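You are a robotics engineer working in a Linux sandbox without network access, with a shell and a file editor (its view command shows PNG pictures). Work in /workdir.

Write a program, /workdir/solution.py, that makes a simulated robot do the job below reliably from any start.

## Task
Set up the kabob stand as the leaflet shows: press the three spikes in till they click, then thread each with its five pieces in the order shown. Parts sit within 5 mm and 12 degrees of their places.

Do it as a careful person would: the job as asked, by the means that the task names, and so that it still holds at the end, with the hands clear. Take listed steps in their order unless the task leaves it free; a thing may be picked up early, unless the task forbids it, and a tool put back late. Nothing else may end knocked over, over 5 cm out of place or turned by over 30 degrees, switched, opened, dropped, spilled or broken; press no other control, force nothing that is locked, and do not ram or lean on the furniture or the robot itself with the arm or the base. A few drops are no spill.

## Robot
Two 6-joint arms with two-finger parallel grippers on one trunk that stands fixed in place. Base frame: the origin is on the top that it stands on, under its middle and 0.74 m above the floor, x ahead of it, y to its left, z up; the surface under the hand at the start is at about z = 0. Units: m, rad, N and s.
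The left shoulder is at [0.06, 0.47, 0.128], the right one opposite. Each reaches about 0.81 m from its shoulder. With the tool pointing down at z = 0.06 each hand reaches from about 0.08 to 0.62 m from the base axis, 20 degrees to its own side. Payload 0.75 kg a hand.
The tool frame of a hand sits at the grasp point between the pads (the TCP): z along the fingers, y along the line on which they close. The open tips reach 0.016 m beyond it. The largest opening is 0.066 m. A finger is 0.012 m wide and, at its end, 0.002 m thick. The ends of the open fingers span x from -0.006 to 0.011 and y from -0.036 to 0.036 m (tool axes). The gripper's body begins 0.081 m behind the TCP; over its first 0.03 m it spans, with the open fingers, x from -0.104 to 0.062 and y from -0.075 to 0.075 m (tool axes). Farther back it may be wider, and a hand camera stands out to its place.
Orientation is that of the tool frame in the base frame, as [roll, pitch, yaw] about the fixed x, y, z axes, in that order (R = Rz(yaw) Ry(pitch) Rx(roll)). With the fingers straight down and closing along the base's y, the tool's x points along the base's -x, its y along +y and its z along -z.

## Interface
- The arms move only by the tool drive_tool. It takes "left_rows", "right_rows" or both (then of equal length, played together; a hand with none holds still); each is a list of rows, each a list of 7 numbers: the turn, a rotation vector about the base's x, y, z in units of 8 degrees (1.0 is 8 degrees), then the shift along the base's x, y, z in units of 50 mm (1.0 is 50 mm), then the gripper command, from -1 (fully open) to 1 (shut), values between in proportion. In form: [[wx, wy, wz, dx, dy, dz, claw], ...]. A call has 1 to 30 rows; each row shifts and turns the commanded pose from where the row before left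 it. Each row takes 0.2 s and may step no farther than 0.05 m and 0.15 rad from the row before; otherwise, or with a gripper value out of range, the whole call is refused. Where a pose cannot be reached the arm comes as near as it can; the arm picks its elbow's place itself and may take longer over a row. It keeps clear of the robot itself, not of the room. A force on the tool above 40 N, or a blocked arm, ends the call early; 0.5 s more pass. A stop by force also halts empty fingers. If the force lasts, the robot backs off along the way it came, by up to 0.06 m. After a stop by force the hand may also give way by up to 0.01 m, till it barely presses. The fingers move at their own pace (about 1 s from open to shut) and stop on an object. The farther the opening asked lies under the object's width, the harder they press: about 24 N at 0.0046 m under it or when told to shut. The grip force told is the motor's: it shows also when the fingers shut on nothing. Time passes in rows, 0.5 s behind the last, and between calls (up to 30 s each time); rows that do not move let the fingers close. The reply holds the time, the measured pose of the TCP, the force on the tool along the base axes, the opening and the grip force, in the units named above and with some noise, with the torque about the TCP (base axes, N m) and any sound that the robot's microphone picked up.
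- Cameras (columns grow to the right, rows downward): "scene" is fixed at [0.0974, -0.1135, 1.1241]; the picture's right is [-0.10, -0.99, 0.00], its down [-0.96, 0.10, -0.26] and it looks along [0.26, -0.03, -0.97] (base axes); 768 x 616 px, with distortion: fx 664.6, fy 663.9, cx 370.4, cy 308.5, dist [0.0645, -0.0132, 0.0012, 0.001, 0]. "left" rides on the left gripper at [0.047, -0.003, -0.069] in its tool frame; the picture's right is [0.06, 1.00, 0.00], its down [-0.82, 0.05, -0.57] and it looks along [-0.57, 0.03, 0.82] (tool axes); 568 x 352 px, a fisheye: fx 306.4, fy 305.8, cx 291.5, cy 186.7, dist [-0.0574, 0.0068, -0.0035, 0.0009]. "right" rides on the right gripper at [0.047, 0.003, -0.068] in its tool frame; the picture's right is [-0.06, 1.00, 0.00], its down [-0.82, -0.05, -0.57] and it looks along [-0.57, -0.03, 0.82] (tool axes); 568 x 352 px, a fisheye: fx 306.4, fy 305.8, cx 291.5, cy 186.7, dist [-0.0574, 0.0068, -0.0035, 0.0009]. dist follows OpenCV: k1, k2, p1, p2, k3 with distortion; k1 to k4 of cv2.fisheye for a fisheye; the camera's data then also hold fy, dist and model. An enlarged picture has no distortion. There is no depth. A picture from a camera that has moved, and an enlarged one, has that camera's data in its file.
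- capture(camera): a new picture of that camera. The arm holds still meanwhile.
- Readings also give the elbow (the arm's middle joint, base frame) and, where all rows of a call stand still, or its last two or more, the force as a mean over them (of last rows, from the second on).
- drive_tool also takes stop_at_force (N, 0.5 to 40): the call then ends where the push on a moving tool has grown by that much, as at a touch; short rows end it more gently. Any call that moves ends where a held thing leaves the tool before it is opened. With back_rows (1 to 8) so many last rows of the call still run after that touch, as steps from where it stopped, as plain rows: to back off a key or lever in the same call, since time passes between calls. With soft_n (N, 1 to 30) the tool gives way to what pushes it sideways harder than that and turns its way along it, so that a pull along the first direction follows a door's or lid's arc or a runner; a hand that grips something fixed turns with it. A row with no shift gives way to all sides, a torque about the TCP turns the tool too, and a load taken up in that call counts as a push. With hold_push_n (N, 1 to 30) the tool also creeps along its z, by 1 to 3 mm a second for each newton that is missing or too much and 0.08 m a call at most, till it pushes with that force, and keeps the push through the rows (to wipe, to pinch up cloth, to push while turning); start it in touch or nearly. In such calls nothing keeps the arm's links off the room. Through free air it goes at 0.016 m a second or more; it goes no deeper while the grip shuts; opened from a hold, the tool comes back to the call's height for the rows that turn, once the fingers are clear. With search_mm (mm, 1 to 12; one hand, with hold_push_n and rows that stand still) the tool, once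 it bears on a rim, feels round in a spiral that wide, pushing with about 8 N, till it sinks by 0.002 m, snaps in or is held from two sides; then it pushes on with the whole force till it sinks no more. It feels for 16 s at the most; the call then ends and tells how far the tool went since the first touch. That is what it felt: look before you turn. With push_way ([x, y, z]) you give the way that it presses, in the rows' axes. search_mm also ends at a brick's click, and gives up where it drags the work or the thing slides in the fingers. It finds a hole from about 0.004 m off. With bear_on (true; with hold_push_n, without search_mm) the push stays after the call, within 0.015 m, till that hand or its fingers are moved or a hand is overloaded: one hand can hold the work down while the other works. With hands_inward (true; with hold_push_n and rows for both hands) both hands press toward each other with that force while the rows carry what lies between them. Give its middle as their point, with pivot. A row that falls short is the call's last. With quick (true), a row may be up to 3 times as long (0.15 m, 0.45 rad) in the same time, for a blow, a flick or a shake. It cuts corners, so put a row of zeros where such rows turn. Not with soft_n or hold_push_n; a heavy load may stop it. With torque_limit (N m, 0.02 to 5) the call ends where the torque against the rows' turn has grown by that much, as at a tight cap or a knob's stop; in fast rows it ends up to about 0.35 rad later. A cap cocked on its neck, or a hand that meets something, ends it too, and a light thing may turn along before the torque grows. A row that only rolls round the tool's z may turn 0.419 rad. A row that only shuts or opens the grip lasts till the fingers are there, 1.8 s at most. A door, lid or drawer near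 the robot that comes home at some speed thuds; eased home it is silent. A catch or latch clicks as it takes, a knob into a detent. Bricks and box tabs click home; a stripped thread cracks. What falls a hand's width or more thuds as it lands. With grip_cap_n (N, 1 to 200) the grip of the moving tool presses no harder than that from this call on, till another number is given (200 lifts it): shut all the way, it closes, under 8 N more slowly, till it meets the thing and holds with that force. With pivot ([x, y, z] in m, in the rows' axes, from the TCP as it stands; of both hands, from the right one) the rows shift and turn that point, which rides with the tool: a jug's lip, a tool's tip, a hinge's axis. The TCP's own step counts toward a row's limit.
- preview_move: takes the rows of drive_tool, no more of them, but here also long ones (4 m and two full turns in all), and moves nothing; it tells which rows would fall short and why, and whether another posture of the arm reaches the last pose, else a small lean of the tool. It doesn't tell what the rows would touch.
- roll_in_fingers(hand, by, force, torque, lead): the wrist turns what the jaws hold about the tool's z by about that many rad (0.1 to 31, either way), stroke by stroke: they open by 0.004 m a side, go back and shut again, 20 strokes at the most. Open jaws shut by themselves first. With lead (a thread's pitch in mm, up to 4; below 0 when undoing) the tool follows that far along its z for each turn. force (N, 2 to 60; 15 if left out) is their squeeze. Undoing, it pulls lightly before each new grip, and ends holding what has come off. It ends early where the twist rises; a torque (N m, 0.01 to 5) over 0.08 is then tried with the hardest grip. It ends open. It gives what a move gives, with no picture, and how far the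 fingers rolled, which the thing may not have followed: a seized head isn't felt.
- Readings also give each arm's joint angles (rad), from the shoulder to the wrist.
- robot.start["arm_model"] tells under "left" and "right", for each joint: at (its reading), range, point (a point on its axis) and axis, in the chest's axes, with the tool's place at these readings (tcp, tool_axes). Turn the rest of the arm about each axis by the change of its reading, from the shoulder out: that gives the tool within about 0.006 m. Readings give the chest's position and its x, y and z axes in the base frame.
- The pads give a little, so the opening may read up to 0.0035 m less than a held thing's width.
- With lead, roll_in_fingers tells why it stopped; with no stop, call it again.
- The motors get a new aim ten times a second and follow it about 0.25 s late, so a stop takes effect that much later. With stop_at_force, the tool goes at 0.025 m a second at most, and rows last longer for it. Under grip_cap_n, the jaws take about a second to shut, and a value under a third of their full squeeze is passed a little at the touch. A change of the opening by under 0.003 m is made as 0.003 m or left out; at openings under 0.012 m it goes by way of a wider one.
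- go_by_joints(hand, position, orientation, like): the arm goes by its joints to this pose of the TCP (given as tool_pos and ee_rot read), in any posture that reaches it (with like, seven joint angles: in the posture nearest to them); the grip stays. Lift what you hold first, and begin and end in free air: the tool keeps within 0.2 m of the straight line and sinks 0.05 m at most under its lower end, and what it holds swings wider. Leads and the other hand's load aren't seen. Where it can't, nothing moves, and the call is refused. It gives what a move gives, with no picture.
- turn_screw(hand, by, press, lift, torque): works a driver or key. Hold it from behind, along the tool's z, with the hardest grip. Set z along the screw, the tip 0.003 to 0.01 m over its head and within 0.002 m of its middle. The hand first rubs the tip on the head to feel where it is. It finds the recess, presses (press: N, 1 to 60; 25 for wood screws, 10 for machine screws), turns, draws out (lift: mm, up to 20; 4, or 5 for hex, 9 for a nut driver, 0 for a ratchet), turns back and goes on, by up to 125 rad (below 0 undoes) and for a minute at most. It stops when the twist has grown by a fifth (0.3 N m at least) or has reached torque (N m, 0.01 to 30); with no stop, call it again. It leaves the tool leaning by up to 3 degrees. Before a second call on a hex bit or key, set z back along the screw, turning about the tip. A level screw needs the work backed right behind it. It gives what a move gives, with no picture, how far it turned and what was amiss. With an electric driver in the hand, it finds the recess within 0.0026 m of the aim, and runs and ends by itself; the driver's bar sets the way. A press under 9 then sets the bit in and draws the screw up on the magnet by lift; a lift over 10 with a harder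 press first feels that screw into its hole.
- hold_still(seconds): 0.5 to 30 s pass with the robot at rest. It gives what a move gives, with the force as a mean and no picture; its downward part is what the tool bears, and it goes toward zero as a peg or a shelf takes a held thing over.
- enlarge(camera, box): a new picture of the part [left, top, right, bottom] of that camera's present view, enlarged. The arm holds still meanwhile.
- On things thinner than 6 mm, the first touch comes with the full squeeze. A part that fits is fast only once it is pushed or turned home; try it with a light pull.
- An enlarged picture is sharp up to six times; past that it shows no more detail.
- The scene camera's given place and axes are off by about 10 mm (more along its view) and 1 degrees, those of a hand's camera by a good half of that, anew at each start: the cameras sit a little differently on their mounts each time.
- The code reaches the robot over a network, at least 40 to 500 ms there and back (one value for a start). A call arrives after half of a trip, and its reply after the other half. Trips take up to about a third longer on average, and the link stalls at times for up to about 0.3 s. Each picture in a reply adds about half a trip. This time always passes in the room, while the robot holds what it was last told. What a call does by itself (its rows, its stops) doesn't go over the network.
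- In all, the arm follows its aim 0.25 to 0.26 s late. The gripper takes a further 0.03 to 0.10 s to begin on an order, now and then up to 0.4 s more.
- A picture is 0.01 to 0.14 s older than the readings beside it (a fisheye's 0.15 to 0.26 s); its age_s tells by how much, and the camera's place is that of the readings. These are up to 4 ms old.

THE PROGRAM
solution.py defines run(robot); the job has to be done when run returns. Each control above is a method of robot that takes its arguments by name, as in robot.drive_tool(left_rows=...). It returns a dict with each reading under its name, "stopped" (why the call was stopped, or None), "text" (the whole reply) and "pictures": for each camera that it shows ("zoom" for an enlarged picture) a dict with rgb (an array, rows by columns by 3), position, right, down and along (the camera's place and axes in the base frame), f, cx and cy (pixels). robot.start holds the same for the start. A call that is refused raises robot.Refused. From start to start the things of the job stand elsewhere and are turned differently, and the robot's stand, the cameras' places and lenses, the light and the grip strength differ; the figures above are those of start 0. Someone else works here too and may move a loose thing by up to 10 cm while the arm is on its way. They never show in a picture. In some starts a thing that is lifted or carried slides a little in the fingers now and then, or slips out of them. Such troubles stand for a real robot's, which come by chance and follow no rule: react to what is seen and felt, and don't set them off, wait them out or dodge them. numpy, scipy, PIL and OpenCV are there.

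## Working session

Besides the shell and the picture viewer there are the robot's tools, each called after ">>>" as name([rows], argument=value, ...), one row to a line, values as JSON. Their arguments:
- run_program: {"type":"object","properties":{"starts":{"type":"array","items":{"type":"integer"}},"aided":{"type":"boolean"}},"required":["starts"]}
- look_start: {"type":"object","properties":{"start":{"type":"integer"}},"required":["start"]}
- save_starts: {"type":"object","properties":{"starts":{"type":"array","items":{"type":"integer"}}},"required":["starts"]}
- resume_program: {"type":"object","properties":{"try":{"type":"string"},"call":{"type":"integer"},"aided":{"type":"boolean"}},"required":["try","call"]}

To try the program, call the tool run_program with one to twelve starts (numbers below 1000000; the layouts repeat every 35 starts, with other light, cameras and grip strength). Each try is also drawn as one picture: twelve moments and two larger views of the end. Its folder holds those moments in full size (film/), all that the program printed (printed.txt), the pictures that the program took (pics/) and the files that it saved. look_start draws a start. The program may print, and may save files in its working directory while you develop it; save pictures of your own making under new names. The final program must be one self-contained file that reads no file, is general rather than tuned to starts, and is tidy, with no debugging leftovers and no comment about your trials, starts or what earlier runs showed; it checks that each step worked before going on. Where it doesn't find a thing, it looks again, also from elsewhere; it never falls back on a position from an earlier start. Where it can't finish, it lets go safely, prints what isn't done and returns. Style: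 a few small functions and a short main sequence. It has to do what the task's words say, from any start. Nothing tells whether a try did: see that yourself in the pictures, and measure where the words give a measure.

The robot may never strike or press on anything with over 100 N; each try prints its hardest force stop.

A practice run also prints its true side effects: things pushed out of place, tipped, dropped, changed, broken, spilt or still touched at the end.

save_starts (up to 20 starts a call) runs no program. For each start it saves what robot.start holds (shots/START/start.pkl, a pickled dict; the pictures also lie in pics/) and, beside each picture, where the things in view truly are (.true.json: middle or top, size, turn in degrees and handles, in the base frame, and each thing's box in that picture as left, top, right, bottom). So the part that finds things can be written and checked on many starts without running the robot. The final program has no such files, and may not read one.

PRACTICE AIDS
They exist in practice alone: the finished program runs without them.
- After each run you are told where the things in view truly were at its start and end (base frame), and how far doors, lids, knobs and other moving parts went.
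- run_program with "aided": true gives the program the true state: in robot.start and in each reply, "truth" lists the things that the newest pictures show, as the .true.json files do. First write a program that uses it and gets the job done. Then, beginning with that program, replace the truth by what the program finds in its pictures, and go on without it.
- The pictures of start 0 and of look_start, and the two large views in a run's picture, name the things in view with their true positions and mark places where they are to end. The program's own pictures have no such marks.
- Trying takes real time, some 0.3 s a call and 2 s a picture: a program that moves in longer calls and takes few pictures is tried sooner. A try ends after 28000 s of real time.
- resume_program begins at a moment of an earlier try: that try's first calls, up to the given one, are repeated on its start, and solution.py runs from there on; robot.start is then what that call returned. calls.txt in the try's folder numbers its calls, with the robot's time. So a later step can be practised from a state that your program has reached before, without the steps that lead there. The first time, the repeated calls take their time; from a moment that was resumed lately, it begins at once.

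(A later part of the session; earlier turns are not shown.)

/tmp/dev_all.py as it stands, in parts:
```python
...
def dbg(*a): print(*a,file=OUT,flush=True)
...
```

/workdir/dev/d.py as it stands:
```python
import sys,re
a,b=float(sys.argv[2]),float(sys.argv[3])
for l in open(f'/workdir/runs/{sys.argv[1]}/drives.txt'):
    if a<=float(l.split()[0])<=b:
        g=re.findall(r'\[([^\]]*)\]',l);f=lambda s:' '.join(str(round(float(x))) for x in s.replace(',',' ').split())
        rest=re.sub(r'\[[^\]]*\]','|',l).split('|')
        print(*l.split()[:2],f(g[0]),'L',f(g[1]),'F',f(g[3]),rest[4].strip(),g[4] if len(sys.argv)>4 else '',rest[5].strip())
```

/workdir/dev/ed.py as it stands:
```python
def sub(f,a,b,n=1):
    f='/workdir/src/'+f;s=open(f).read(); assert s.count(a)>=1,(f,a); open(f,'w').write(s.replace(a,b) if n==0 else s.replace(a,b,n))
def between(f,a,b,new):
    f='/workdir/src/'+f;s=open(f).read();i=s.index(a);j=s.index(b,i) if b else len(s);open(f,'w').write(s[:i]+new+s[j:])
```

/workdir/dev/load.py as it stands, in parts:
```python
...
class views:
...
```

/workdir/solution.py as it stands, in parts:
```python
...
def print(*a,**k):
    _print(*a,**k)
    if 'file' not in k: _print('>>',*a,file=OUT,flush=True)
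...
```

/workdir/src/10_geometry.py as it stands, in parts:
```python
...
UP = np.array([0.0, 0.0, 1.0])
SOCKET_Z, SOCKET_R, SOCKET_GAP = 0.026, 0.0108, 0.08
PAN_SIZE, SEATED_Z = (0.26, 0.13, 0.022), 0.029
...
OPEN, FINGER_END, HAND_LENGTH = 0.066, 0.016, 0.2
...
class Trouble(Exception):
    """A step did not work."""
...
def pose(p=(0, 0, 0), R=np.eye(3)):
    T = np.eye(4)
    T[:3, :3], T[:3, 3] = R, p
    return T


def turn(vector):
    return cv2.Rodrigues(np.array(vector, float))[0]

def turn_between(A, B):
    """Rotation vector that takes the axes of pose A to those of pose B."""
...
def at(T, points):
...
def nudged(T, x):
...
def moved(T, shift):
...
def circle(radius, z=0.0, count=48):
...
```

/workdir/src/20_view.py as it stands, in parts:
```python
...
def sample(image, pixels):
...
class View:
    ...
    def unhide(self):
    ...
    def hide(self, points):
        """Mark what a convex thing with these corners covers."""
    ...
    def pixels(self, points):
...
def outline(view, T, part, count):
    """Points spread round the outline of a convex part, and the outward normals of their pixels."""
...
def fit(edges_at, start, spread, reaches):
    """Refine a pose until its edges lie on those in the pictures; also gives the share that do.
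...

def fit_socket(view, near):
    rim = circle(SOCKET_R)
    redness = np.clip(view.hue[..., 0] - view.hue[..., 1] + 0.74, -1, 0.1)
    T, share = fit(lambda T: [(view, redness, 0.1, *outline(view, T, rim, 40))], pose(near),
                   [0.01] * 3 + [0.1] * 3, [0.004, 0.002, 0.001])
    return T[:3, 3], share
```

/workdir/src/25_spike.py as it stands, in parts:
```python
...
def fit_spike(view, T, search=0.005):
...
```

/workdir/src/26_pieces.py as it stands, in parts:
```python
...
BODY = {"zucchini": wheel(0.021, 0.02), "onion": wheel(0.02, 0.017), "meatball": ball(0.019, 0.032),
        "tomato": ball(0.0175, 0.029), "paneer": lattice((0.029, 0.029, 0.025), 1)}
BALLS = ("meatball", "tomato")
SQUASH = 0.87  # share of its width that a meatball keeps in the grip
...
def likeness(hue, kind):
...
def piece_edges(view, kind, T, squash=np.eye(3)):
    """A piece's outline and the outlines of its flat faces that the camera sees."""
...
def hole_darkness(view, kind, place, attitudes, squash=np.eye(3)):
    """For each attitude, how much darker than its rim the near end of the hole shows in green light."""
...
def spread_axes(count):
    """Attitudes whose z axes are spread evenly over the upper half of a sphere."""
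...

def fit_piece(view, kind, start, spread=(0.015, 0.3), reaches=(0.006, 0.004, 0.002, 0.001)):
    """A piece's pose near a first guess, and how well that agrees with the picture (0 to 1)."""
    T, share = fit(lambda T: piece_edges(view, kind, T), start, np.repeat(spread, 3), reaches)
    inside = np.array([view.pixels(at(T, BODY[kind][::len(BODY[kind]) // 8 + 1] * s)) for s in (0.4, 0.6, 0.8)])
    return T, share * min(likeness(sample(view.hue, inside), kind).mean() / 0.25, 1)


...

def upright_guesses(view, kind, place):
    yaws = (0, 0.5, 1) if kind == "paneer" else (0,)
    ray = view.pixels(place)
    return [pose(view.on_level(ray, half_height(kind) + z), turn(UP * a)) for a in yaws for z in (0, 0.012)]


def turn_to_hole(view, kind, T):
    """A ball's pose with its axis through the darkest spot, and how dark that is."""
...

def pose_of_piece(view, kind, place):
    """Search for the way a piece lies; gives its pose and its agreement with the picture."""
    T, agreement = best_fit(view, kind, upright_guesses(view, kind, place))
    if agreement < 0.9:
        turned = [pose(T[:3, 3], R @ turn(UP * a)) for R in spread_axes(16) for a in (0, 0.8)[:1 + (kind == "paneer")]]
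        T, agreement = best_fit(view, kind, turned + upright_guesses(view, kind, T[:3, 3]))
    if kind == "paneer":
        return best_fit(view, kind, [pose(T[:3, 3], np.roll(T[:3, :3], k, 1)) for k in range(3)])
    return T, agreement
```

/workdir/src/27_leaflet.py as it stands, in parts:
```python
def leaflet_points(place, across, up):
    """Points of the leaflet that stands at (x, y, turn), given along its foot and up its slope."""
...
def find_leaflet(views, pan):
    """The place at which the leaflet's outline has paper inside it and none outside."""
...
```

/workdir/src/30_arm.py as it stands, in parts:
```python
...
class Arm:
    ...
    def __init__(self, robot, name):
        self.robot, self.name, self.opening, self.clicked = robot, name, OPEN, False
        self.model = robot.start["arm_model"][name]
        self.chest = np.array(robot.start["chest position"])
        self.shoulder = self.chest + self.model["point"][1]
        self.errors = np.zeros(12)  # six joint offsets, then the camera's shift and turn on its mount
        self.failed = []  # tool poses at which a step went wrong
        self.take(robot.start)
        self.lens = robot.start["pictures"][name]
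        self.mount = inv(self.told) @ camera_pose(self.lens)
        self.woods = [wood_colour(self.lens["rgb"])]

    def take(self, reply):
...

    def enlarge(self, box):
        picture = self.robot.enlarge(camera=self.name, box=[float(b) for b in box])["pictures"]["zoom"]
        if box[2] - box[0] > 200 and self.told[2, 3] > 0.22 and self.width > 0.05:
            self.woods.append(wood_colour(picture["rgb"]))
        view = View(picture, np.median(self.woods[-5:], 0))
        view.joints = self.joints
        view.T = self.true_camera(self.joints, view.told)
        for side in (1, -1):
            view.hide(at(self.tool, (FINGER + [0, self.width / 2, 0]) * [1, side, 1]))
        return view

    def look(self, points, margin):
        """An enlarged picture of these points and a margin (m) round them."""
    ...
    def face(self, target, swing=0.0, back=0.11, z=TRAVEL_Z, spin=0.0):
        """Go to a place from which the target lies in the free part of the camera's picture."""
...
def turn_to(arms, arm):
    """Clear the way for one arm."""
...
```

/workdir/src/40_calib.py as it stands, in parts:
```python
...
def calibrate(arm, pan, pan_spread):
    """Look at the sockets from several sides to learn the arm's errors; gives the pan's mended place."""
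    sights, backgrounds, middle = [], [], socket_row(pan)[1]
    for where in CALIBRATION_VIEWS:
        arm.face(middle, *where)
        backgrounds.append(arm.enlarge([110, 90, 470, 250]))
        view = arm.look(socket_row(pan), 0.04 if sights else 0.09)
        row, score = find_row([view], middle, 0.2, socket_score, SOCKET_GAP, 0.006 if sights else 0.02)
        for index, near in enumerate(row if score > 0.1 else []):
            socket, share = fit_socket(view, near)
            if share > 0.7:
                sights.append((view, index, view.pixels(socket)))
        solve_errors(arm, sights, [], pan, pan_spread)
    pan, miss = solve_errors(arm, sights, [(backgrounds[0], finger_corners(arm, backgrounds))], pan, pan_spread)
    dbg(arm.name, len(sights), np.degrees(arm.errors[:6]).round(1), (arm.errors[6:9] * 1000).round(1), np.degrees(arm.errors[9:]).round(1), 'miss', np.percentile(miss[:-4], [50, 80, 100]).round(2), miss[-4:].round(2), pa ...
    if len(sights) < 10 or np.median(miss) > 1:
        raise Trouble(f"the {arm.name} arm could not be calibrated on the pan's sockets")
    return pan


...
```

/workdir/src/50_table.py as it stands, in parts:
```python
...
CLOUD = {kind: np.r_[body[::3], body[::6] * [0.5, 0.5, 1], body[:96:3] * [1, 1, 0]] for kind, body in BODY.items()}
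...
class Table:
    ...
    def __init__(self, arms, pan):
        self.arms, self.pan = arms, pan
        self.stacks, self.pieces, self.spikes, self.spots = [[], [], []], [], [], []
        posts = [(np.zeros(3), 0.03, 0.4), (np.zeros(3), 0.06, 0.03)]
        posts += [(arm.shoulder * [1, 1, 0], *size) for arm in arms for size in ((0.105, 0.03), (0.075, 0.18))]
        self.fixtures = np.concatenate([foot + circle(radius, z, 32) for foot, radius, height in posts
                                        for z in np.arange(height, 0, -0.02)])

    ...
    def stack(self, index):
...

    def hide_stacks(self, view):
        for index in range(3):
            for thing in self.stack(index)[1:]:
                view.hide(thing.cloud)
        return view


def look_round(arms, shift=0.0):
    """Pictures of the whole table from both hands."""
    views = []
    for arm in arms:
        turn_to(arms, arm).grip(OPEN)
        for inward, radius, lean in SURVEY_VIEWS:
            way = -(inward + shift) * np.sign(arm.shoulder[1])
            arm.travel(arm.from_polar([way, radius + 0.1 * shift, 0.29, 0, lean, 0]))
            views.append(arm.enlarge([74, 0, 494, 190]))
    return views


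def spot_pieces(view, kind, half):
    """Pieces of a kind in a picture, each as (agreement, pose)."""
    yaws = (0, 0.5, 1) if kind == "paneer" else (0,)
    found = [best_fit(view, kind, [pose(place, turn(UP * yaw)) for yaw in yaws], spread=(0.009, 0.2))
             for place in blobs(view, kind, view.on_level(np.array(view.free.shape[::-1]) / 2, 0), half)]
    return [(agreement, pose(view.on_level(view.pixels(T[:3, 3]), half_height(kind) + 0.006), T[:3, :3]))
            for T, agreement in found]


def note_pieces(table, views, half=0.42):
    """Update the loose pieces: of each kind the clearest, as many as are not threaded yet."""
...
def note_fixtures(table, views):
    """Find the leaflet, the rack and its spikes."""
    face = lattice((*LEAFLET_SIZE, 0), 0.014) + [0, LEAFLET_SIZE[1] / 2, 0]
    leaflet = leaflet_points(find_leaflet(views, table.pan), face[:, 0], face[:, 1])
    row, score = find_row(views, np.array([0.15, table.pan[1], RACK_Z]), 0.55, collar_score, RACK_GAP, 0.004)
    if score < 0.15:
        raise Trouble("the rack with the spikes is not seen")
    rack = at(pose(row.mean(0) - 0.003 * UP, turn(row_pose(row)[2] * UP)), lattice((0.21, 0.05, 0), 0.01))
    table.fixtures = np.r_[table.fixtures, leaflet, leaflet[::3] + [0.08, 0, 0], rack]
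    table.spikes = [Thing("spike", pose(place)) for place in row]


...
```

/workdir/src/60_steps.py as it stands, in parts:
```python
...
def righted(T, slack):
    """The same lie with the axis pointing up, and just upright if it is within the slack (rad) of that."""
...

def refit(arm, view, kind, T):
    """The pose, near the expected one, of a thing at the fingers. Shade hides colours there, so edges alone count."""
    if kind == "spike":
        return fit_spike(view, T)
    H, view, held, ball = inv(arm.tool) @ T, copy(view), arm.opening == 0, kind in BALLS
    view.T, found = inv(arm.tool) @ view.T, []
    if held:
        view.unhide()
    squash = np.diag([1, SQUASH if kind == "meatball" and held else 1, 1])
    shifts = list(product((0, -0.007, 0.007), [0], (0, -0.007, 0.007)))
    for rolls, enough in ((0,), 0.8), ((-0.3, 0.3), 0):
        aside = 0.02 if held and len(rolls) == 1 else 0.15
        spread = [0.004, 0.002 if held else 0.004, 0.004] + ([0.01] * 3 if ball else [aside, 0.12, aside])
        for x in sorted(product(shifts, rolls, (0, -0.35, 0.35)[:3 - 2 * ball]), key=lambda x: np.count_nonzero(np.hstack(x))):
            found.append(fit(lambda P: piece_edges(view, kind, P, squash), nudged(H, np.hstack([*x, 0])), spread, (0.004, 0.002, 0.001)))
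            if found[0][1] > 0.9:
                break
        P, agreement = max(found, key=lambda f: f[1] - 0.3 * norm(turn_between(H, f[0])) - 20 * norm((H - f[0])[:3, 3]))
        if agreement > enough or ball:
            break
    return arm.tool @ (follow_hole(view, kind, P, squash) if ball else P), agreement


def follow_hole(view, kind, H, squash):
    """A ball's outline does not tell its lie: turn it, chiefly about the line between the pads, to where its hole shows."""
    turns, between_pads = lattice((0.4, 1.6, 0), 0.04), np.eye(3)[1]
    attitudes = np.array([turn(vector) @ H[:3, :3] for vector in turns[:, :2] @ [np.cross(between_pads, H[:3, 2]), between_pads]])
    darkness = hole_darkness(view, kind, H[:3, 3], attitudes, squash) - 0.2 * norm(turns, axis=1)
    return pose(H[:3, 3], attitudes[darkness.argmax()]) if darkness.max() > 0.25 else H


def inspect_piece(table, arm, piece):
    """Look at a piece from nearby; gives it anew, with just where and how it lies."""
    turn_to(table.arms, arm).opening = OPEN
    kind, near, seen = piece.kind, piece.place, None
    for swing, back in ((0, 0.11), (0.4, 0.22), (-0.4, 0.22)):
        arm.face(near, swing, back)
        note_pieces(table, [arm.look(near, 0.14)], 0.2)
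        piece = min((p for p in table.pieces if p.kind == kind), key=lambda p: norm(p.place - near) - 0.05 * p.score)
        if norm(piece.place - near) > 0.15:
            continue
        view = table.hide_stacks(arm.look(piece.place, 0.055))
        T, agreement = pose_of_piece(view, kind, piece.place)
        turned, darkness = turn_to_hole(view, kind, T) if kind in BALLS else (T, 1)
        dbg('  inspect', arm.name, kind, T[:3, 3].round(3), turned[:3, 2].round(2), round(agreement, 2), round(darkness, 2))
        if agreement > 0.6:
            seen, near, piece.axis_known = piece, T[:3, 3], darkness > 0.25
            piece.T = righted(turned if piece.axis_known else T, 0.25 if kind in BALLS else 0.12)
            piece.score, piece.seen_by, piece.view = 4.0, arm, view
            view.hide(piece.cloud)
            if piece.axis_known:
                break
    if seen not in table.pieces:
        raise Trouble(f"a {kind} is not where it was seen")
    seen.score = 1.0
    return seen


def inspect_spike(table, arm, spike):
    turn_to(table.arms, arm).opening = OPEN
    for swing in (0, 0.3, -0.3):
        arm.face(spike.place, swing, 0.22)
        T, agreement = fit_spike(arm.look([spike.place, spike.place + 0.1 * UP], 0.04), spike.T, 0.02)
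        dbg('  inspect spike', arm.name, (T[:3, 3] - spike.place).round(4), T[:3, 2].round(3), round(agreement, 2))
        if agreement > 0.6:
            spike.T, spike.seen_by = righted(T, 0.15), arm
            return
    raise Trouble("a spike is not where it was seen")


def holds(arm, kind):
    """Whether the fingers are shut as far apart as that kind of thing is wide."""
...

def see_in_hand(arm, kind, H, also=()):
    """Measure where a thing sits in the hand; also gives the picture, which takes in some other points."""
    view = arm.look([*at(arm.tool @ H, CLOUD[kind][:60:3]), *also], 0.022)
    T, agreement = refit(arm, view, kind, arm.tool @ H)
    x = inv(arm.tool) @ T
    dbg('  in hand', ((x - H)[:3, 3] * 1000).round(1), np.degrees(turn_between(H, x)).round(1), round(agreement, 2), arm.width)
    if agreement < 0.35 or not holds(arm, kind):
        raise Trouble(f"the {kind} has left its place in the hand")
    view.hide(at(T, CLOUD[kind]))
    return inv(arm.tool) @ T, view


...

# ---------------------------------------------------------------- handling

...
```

View /tmp/m.png

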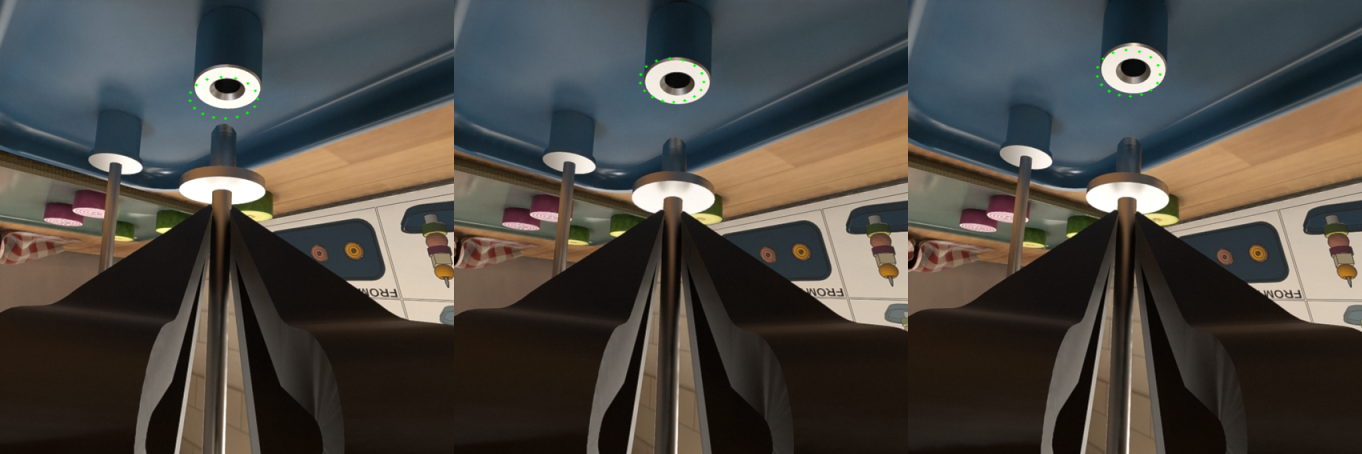

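```bash
cd /workdir && cat > dev/creep.py <<'E'
import sys;sys.path.insert(0,'dev')
from load import *
from solution import *
np.set_printoptions(suppress=True,precision=1,linewidth=200)
for run in ('027_start5','027_start18','027_start21','027_start29'):
    V=views(run)
    for a in ('left','right'):
        X=np.array([(inv(d['tool'])@d['T'])[:3,3] for d in V.D if d['arm']==a])*1000;e=norm(X-np.median(X,0),axis=1)
        print(run,a,np.percentile(e,[50,75,90,99,100]))
V=views('027_start18')
for i in range(49,66): d=V.D[i];print(i,(inv(d['tool'])@d['T'])[:3,3]*1000,end=' ')
E
python3 dev/creep.py; ls runs/027_start18 runs/027_start18/pics | head -20; for r in 5 18 21 29; do f=$(ls runs/027_start$r/pics/*.json | sed -n 20p); python3 -c "
import json,sys;j=json.load(open('$f'));print({k:v for k,v in j.items() if k in ('age_s',)},list(j))"; done; sed -n 100,106p runs/027_start18/calls.txt | cut -c1-200
```

```text
027_start5 left [ 0.6  0.9  1.3  9.9 11.6]
027_start5 right [0.9 1.5 2.  4.4 5.6]
027_start18 left [0.6 0.9 1.7 9.1 9.3]
027_start18 right [0.8 1.5 3.3 4.4 4.4]
027_start21 left [0.5 0.7 1.3 5.  6.3]
027_start21 right [0.7 1.1 1.6 8.1 8.6]
027_start29 left [0.4 0.9 3.9 6.1 6.1]
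027_start29 right [0.7 1.  2.2 6.1 6.1]
49 [ 55.   -3.9 -71.1] 50 [ 54.9  -3.7 -71.7] 51 [ 54.7  -3.1 -71.7] 52 [ 54.7  -4.1 -71.6] 53 [ 54.7  -3.5 -71.5] 54 [ 55.3  -3.8 -71.4] 55 [ 55.   -3.8 -71.4] 56 [ 55.1  -3.2 -70.9] 57 [ 55.1  -2.9 -71.6] 58 [ 54.9  -3.1 -71.4] 59 [ 55.   -3.9 -71.4] 60 [ 54.5  -4.1 -71.7] 61 [ 55.2  -3.1 -71.3] 62 [ 45.    3.3 -72.4] 63 [ 45.    3.3 -72.3] 64 [ 45.2   1.7 -71.9] 65 [ 45.    2.  -72.2] runs/027_start18:
calls.txt
drives.txt
film
film.png
log.pkl
log.txt
pics
printed.txt
solution.py
views.pkl

runs/027_start18/pics:
000_left.json
000_left.png
000_right.json
000_right.png
000_scene.json
000_scene.png
006_zoom.json
{'age_s': 0.235} ['position', 'right', 'down', 'along', 'f', 'cx', 'cy', 'age_s']
{'age_s': 0.216} ['position', 'right', 'down', 'along', 'f', 'cx', 'cy', 'age_s']
{'age_s': 0.216} ['position', 'right', 'down', 'along', 'f', 'cx', 'cy', 'age_s']
{'age_s': 0.19} ['position', 'right', 'down', 'along', 'f', 'cx', 'cy', 'age_s']
100 159.1 s drive_tool
101 160.2 s drive_tool
102 161.2 s drive_tool
103 161.2 s enlarge
104 162.2 s drive_tool
105 162.9 s drive_tool
106 163.7 s drive_tool
```

```bash
cd /workdir && python3 - <<'E'
import sys;sys.path.insert(0,'dev')
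from ed import *
sub('30_arm.py','''    def enlarge(self, box):
''','''    def enlarge(self, box):
        self.take(self.robot.hold_still(seconds=0.5))  # a picture is older than the readings beside it
''')
between('20_view.py','def fit_socket',None,'''def fit_socket(view, starts):
    """The middle of a socket's top, and the agreement. Where glare bleaches the pan, any kind of edge counts."""
    rim = np.r_[circle(SOCKET_R), circle(SOCKET_R, -0.001)]
    for image in np.clip(view.hue[..., 0] - view.hue[..., 1] + 0.74, -1, 0.1), view.edgy:
        T, agreement = max((fit(lambda T: [(view, image, 0.1, *outline(view, T, rim, 40))], pose(start),
                                [0.01] * 3 + [0.03] * 3, (0.004, 0.002, 0.001)) for start in starts), key=lambda f: f[1])
        if agreement > 0.8:
            break
    return T[:3, 3], agreement
''')
sub('10_geometry.py','0.026, 0.0108, 0.08','0.026, 0.0109, 0.08')
sub('40_calib.py','''            socket, share = fit_socket(view, near)
            if share > 0.7:''','''            socket, agreement = fit_socket(view, [near])
            if agreement > 0.8:''')
E
grep -n "def test\|calib" dev/*.py | head; ls dev
```

```text
dev/exp1.py:11:        pan=calibrate(a,pan,spread);spread=[.001,.001,.003];a.park()
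dev/exp2.py:22:        pan=calibrate(a,pan,spread);spread=[.001,.001,.003]
a.png
b.png
ball1.py
ball2.py
base.py
brief.py
bright.py
camfit.py
camfit2.py
cat.py
col2.py
colors.py
creep.py
crops.py
d.py
dr.py
ed.py
eval1.py
eval2.py
eval3.py
eval4.py
eval5.py
eval6.py
eval7.py
exp1.py
exp2.py
exp3.py
exp4.py
exp5.py
exp6.py
full.py
grain1.py
grain2.py
held1.py
held2.py
held3.py
held4.py
held5.py
holds.py
ident.py
ident2.py
last.py
leaf.py
load.py
ls.py
m0.png
m1.png
m2.png
mont.py
ortho.py
plan1.py
restore.py
show.py
sock1.py
sock2.py
sock3.py
sp1.py
t.py
t2.py
tilted.py
tips.py
truths.py
undef.py
v1.py
```

```bash
cd /workdir && for r in 5 18 21; do echo == $r; grep -E "pressed|^SPIKE" runs/027_start$r/log.txt | cut -c1-70| tr '\n' ' '; echo; grep -E "^  tip" runs/027_start$r/log.txt | head -6 | tr '\n' ' '; echo; done; python3 dev/d.py 027_start21 176 196 | cut -c1-100;  python3 dev/d.py 027_start29 178 196 | cut -c1-100
```

```text
== 5
SPIKE 0 0 left [-20.  46.  -0.]   pressed True [-1.3  3.  17.7] [ 0.3078 -0.1426  0.0495] SPIKE 1 1 left [-20.  46.   0.]   pressed True [-3.   5.7 18.6] [ 0.3131 -0.064   0.0475] SPIKE 2 2 left [-40.  46.   0.]   pressed True [-4.9  8.7 19.3] [0.3171 0.0138 0.0503] 
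  tip [-0.4 -0.1  1.7] 0.99   tip [-1.1 -0.5  1.6] 1.0   tip [-0.  -0.5  0.6] 1.0   tip [-0.2  0.3  1.4] 0.97   tip [-2.2 -1.3  1.6] 0.98   tip [ 3.8 -1.4 -0.2] 0.99 
== 18
SPIKE 0 0 left [-20.  46.  -0.]   pressed True [-4.1  9.8 23.4] [ 0.3073 -0.0615  0.0477] SPIKE 1 1 left [-10.  46.  -0.]   pressed True [-2.7  5.4 21.5] [0.3051 0.0248 0.0496] SPIKE 2 2 left [-10.  46.  -0.]   pressed True [-6.8  9.2 18. ] [0.3083 0.1035 0.0478] 
  tip [ 1.8  5.3 -0.6] 0.99   tip [ 1.   5.1 -1.3] 0.97   tip [-4.7  5.7  3. ] 1.0   tip [-2.2  4.9  0.9] 0.96   tip [-4.3  5.2  2.1] 1.0   tip [-2.2  5.3  0.8] 0.98 
== 21
SPIKE 0 0 left [ 0. 46. -0.]   pressed True [-9.7 12.4 24.6] [0.394  0.0631 0.0519] SPIKE 1 1 left [ 0. 46.  0.]   pressed True [-2.5  3.8 15.4] [0.3965 0.1431 0.0534] SPIKE 2 2 left [30. 46. -0.]   pressed True [-5.3  4.3 21.5] [0.3995 0.2226 0.053 ] 
  tip [-0.1  1.9  2.5] 0.99   tip [-4.1 -1.1  1.9] 1.0   tip [-4.  -1.3  1.5] 0.98   tip [-2.7 -1.5  1.1] 0.99   tip [-2.5 -0.7  1.6] 1.0   tip [-3.2 -1.3  1.9] 0.98 
179.1 l 498 428 235 L 5 -3 4 F -4 1 -2 0.0244 0.0  
180.3 l 505 424 221 L 2 -2 -2 F 0 0 2 0.0244 0.0  
181.4 l 503 426 216 L 1 -3 -3 F 0 0 1 0.0244 0.1  
182.8 l 501 423 175 L 1 -1 -2 F -1 1 0 0.0244 0.0  
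184.2 l 501 423 136 L 2 1 -3 F 1 -1 2 0.0244 0.1  
185.7 l 502 426 98 L 2 0 -3 F 0 -1 2 0.0244 0.1  
187.1 l 503 425 84 L 1 0 -4 F 0 -1 1 0.0244 0.0  
188.8 l 503 426 71 L 2 0 -4 F 0 0 1 0.0244 0.0  
189.8 l 505 425 64 L 1 0 -4 F -1 0 0 0.0244 0.1  
190.8 l 505 426 62 L 1 -1 -4 F 0 1 1 0.0244 0.0  
192.7 l 504 425 61 L 2 0 -3 F 0 0 3 0.0046 32.6  
193.7 l 500 425 62 L 6 -1 11 F 3 0 -2 0.0046 33.6  
194.9 l 503 425 91 L 7 0 12 F 1 0 -2 0.0046 33.0  
178.5 r 376 -261 77 L 2 1 -6 F 0 0 1 0.0043 33.2  
179.6 r 373 -259 74 L 2 1 -7 F 1 -1 1 0.0046 33.4  
180.4 r 372 -260 71 L 3 1 -5 F -1 -1 1 0.0046 32.8  
181.2 r 371 -260 70 L 4 3 -2 F -2 0 0 0.0046 32.9  
182.1 r 372 -260 71 L 6 3 1 F 0 0 -1 0.0046 33.2  
182.9 r 373 -259 72 L 6 3 2 F 1 0 -1 0.0046 32.9  
183.7 r 376 -258 73 L 2 2 -6 F 0 0 2 0.0046 32.9  
184.4 r 373 -260 64 L 2 2 -6 F 1 0 1 0.0046 33.5  
185.2 r 372 -259 58 L 2 2 -7 F 1 -1 1 0.0046 33.3  
186.0 r 372 -259 55 L 2 0 -7 F 2 1 1 0.0046 32.7  
186.9 r 372 -259 50 L 3 1 -7 F 2 1 1 0.0046 33.0  
187.9 r 373 -259 48 L 2 1 -8 F -3 -2 8 0.0046 33.1  
188.9 r 373 -259 48 L 2 0 -12 F -5 -3 12 0.0046 33.0  
189.9 r 373 -258 47 L 0 -1 -16 F -6 -5 17 0.0046 33.1  
190.8 r 373 -258 44 L -1 -2 -16 F -4 -2 17 0.0046 33.0  heard: snap
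191.8 r 371 -258 45 L 1 0 -1 F 10 7 -6 0.0046 32.7  
192.8 r 370 -259 45 L 3 1 0 F 4 2 -3 0.0238 0.1  
193.8 r 366 -261 56 L 7 3 3 F 1 1 -2 0.0238 0.0  
194.8 r 370 -260 84 L 6 3 5 F 0 0 -2 0.0238 0.0  
195.9 r 372 -257 135 L 5 2 4 F 0 1 -2 0.0238 0.0  
```

```bash
cd /workdir && python3 - <<'E'
import sys;sys.path.insert(0,'dev')
from ed import *
between('26_pieces.py','def fit_piece','def upright_guesses','''def fit_piece(views, kind, start, spread):
    """A piece's pose near a first guess, and how well that agrees with the pictures (0 to 1)."""
    T, share = fit(lambda T: sum((piece_edges(view, kind, T) for view in views), []), start, np.repeat(spread, 3),
                   (0.006, 0.004, 0.002, 0.001))
    inside = at(T, np.multiply.outer((0.4, 0.6, 0.8), BODY[kind][::len(BODY[kind]) // 8 + 1]))
    return T, share * min(np.mean([likeness(sample(view.hue, view.pixels(inside)), kind) for view in views]) / 0.25, 1)


def best_fit(views, kind, starts, spread=(0.015, 0.3)):
    """Of several fits the likeliest: with a dark hole, upright rather than not, and not sunk into the table."""
    def merit(found):
        T, agreement = found
        darkness = max(hole_darkness(view, kind, T[:3, 3], T[None, :3, :3])[0] for view in views)
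        sunk = max(-0.004 - at(T, BODY[kind])[:, 2].min(), 0)
        return agreement + 0.3 * np.clip(darkness, 0, 0.4) + 0.04 * (abs(T[2, 2]) > 0.99) - 15 * sunk

    return max((fit_piece(views, kind, start, spread) for start in starts), key=merit)


''')
between('26_pieces.py','def pose_of_piece',None,'''def pose_of_piece(views, kind, place):
    """Search for the way a piece lies; gives its pose and its agreement with the pictures."""
    T, agreement = best_fit(views, kind, upright_guesses(views[-1], kind, place))
    if agreement < 0.9:
        turned = [pose(T[:3, 3], R @ turn(UP * a)) for R in spread_axes(16) for a in (0, 0.8)[:1 + (kind == "paneer")]]
        T, agreement = best_fit(views, kind, [T] + turned + upright_guesses(views[-1], kind, T[:3, 3]))
    if kind == "paneer":
        return best_fit(views, kind, [pose(T[:3, 3], np.roll(T[:3, :3], k, 1)) for k in range(3)])
    return T, agreement
''')
sub('50_table.py','best_fit(view, kind, [pose(place, turn(UP * yaw)) for yaw in yaws], spread=(0.009, 0.2))','best_fit([view], kind, [pose(place, turn(UP * yaw)) for yaw in yaws], (0.009, 0.2))')
between('50_table.py','    def hide_stacks','def look_round','''    def hide_others(self, view):
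        """Mask the pieces that are threaded and those that are printed on the leaflet."""
        view.hide(self.leaflet)
        for index in range(3):
            for thing in self.stack(index)[1:]:
                view.hide(thing.cloud)
        return view


''')
sub('50_table.py','table.hide_stacks','table.hide_others')
sub('50_table.py','self.arms, self.pan = arms, pan','self.arms, self.pan, self.leaflet = arms, pan, None')
sub('50_table.py','''    leaflet = leaflet_points(find_leaflet(views, table.pan), face[:, 0], face[:, 1])
''','''    leaflet = leaflet_points(find_leaflet(views, table.pan), face[:, 0], face[:, 1])
    table.leaflet = leaflet.mean(0) + 0.92 * (leaflet - leaflet.mean(0))
''')
sub('30_arm.py','''        self.failed = []  # tool poses at which a step went wrong
''','''        self.failed = []  # tool poses at which a step went wrong
        self.held = None  # the pose, in the tool's axes, of what was gripped last
''')
between('60_steps.py','def refit(','def follow_hole','''def refit(arm, view, kind, T):
    """The pose, near the expected one, of a thing at the fingers. Shade hides colours there, so edges alone count."""
    if kind == "spike":
        return fit_spike(view, T)
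    H, shut, ball = inv(arm.tool) @ T, arm.opening == 0, kind in BALLS
    view = copy(view).unhide() if shut else copy(view)
    view.T, squash = inv(arm.tool) @ view.T, np.diag([1, SQUASH if shut and kind == "meatball" else 1, 1])

    def search(shifts, rolls, pitches, askew):
        spread = [0.004, 0.002 if shut else 0.004, 0.004] + ([0.01] * 3 if ball else [askew, 0.12, askew])
        return [fit(lambda P: piece_edges(view, kind, P, squash), nudged(H, np.array(x)), spread, (0.004, 0.002, 0.001))
                for x in product(shifts, [0], shifts, rolls, [0] if ball else pitches, [0])]

    def merit(found):
        return found[1] - 0.3 * norm(turn_between(H, found[0])) - 20 * norm((H - found[0])[:3, 3])

    found = search([0], [0], [0], 0.02)
    if found[0][1] < 0.9:
        found += search((0, -0.007, 0.007), [0], (0, -0.35, 0.35), 0.02)
    if max(found, key=merit)[1] < 0.8 and not ball:
        found += search((0, -0.007, 0.007), (0, -0.3, 0.3), (0, -0.35, 0.35), 0.15)
    P, agreement = max(found, key=merit)
    return arm.tool @ (follow_hole(view, kind, P, squash) if ball else P), agreement


''')
between('60_steps.py','def inspect_piece','def inspect_spike','''def inspect_piece(table, arm, piece):
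    """Look at a piece from nearby, from several sides unless it plainly stands upright; gives it anew, with its lie."""
    turn_to(table.arms, arm).opening = OPEN
    kind, near, seen, views = piece.kind, piece.place, None, []
    for swing, back in ((0, 0.11), (0.4, 0.22), (-0.4, 0.22)):
        arm.face(near, swing, back)
        note_pieces(table, [arm.look(near, 0.14)], 0.2)
        piece = min((p for p in table.pieces if p.kind == kind), key=lambda p: norm(p.place - near) - 0.05 * p.score)
        if norm(piece.place - near) > 0.15:
            continue
        if norm(piece.place - near) > 0.03:
            near, views = piece.place, []
            arm.face(near, swing, back)
        views = views[-1:] + [table.hide_others(arm.look(piece.place, 0.055))]
        T, agreement = pose_of_piece(views, kind, piece.place)
        turned, darkness = turn_to_hole(views[-1], kind, T) if kind in BALLS else (T, 1)
        dbg('  inspect', arm.name, kind, len(views), T[:3, 3].round(3), turned[:3, 2].round(2), round(agreement, 2), round(darkness, 2))
        if agreement > 0.6:
            seen, near, piece.axis_known = piece, T[:3, 3], darkness > 0.25
            piece.T = righted(turned if piece.axis_known else T, 0.25 if kind in BALLS else 0.12)
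            piece.score, piece.seen_by, piece.view = 4.0, arm, views[-1]
            if piece.axis_known and (piece.T[2, 2] > 0.999 and agreement > 0.75 or len(views) > 1):
                break
    if seen not in table.pieces:
        raise Trouble(f"a {kind} is not where it was seen")
    seen.score = 1.0
    seen.view.hide(seen.cloud)
    return seen


''')
between('60_steps.py','def see_in_hand','# ---------------------------------------------------------------- handling','''def see_in_hand(arm, kind, also=()):
    """Measure where a thing sits in the hand; gives the picture, which also takes in some other points."""
    view = arm.look([*at(arm.tool @ arm.held, CLOUD[kind][:60:3]), *also], 0.022)
    T, agreement = refit(arm, view, kind, arm.tool @ arm.held)
    dbg('  in hand', ((inv(arm.tool) @ T - arm.held)[:3, 3] * 1000).round(1), np.degrees(turn_between(arm.held, inv(arm.tool) @ T)).round(1), round(agreement, 2), arm.width)
    if agreement < 0.35 or not holds(arm, kind):
        raise Trouble(f"the {kind} has left its place in the hand")
    arm.held = inv(arm.tool) @ T
    view.hide(at(T, CLOUD[kind]))
    return view


def is_seated(table, arm, index, kind):
    """Whether a piece of this kind is seen to lie on top of a spike's stack."""
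    seat = table.seat(index, len(table.stacks[index]) - 1)
    for swing in (0, 0.3, -0.3):
        arm.face(seat[:3, 3], swing, 0.2)
        starts = [moved(seat, d) for d in np.r_[np.eye(3), -np.eye(3)] * 0.003]
        T, agreement = best_fit([arm.look(seat[:3, 3], 0.04)], kind, starts, (0.004, 0.1))
        dbg('  seated', ((T - seat)[:3, 3] * 1000).round(1), np.degrees(turn_between(seat, T)).round(1), round(agreement, 2))
        if agreement > 0.55 and norm((T - seat)[:3, 3]) < 0.01:
            return True
    return False


''')
E
grep -h seated runs/027_start*/log.txt | awk '{print $NF}' | sort -n | tr '\n' ' '; grep -h "^  grip" runs/027_start*/log.txt | cut -c7- | tr -s ' ' | tr '\n' '|'
```

```text
each each 0.08 0.09 0.1 0.16 0.19 0.29 0.3 0.33 0.4 0.76 0.77 0.84 0.86 0.87 0.87 0.88 0.88 0.88 0.89 0.89 0.9 0.91 0.91 0.91 0.92 0.92 0.92 0.92 0.93 0.93 0.94 0.94 0.95 0.95 0.96 0.96 0.96 0.96 0.96 0.97 0.97 0.97 0.97 0.97 0.97 0.97 0.97 0.97 0.97 0.97  [ 0.2 -0.7 -0.7] 0.0047 27.4| [-1.2 -0.4 -1.4] 0.0043 28.4| [ 0.2 0.6 -0.7] 0.0043 28.4| [-1.2 2.7 0.3] 0.041 3.5| [-1. 1.9 -0.3] 0.0385 5.1| [-0.3 1.5 -1.1] 0.0389 3.2| [ 1.5 -0.7 0.1] 0.041 2.8| [-0.2 -0.7 -1.5] 0.0338 3.0| [ 1.1 -0.8 3.6] 0.0277 4.8| [-0.7 0.3 -0.6] 0.0342 2.7| [-1.8 0.2 -0.9] 0.0425 4.3| [-0.7 0. -0.9] 0.0338 2.9| [-3. 3. -0.1] 0.0385 3.1| [ 1.7 4.1 -0.5] 0.0281 3.5| [ 0.5 -0.2 -0.6] 0.0396 4.4| [ 0.3 1.7 -0.8] 0.0281 4.3| [-0.6 -0.3 -1.7] 0.031 4.1| [-1.9 -2.4 -1.6] 0.0364 2.4| [-1. -0.6 -2.5] 0.0342 2.6| [ 0.3 0.3 -2. ] 0.0328 4.8| [-0.8 0.3 -1.2] 0.0046 32.6| [-1.2 0.9 0.4] 0.0046 32.8| [-1.5 -1.2 0.1] 0.0045 33.3| [-1.1 -0.3 -1.3] 0.039 3.1| [-0.9 -0.7 0.2] 0.0366 4.4| [ 2.9 3. -1.4] 0.0494 2.3| [ 0.3 0.7 -1.2] 0.0435 5.7| [-0.6 -0.7 -1. ] 0.0299 2.3| [2. 0.3 1. ] 0.0281 5.8| [-0.9 0. -1.7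] 0.0304 11.3| [ 2.4 1.5 -0.9] 0.0365 3.6| [ 0.5 1.7 -3.8] 0.0307 5.1| [-0.7 2.1 3.8] 0.0516 2.3| [ 0.2 -1.4 -1.4] 0.039 4.0| [ 0.9 0.2 -0.7] 0.0387 4.8| [-1. -0.2 -1.8] 0.0284 2.0| [-0.7 0.4 -1.7] 0.0282 4.2| [ 0.4 0.7 -1.2] 0.038 5.4| [-0.8 -0.2 -1.6] 0.0 2.9| [-0.3 -0.6 -2.3] 0.0029 5.3| [ 0.6 -0.2 -1.4] 0.004 12.0| [-0.9 -0.9 -1.2] 0.0 5.9| [-1.7 0.7 -2.4] 0.0 6.0| [-1. 0.2 -1.6] 0.0046 32.7| [-1.2 -0.5 -3.8] 0.0046 32.8| [-0. 0.3 -0.9] 0.0046 32.7| [ 0.1 -0.3 -1.1] 0.0046 33.0| [-3.4 0. -0.2] 0.0048 33.3| [-2.1 1.3 -2.6] 0.0048 32.5| [-1. 0.5 -1.1] 0.0044 33.3| [0.1 0.4 0.3] 0.0411 4.9| [-0.5 0.6 -0.1] 0.0363 5.1| [ 0.7 -0.8 -0.9] 0.0411 3.9| [-1. 0.7 -3.1] 0.0303 10.4| [-1.6 -1.6 -1.7] 0.0314 1.7| [-1.7 -1. -2. ] 0.0281 5.0| [ 0.8 3.5 -1.1] 0.0281 3.9| [ 1.4 0.1 -0.5] 0.0281 4.2| [ 0.1 2.1 -1.4] 0.0322 7.1| [-0.6 -0.2 -1.7] 0.0314 3.3| [-0.4 -0.9 -0.2] 0.0389 3.1| [-1.7 0.6 -1.9] 0.0337 4.0| [-2.3 0.3 -0.7] 0.0392 4.2| [ 2.8 -0. -1.2] 0.0285 2.5| [ 1.3 1.5 -0.2] 0.0278 5.2| [-0.6 1.3 -0.9] 0.0385 3.8| [-0.8 0.3 -1. ] 0.0278 5.7| [-1. -0.8 -1.9] 0.0329 2.8| [ 0.2 1.7 -2.4] 0.0311 7.9| [-1.1 -0.6 -1.6] 0.0326 2.3|
```

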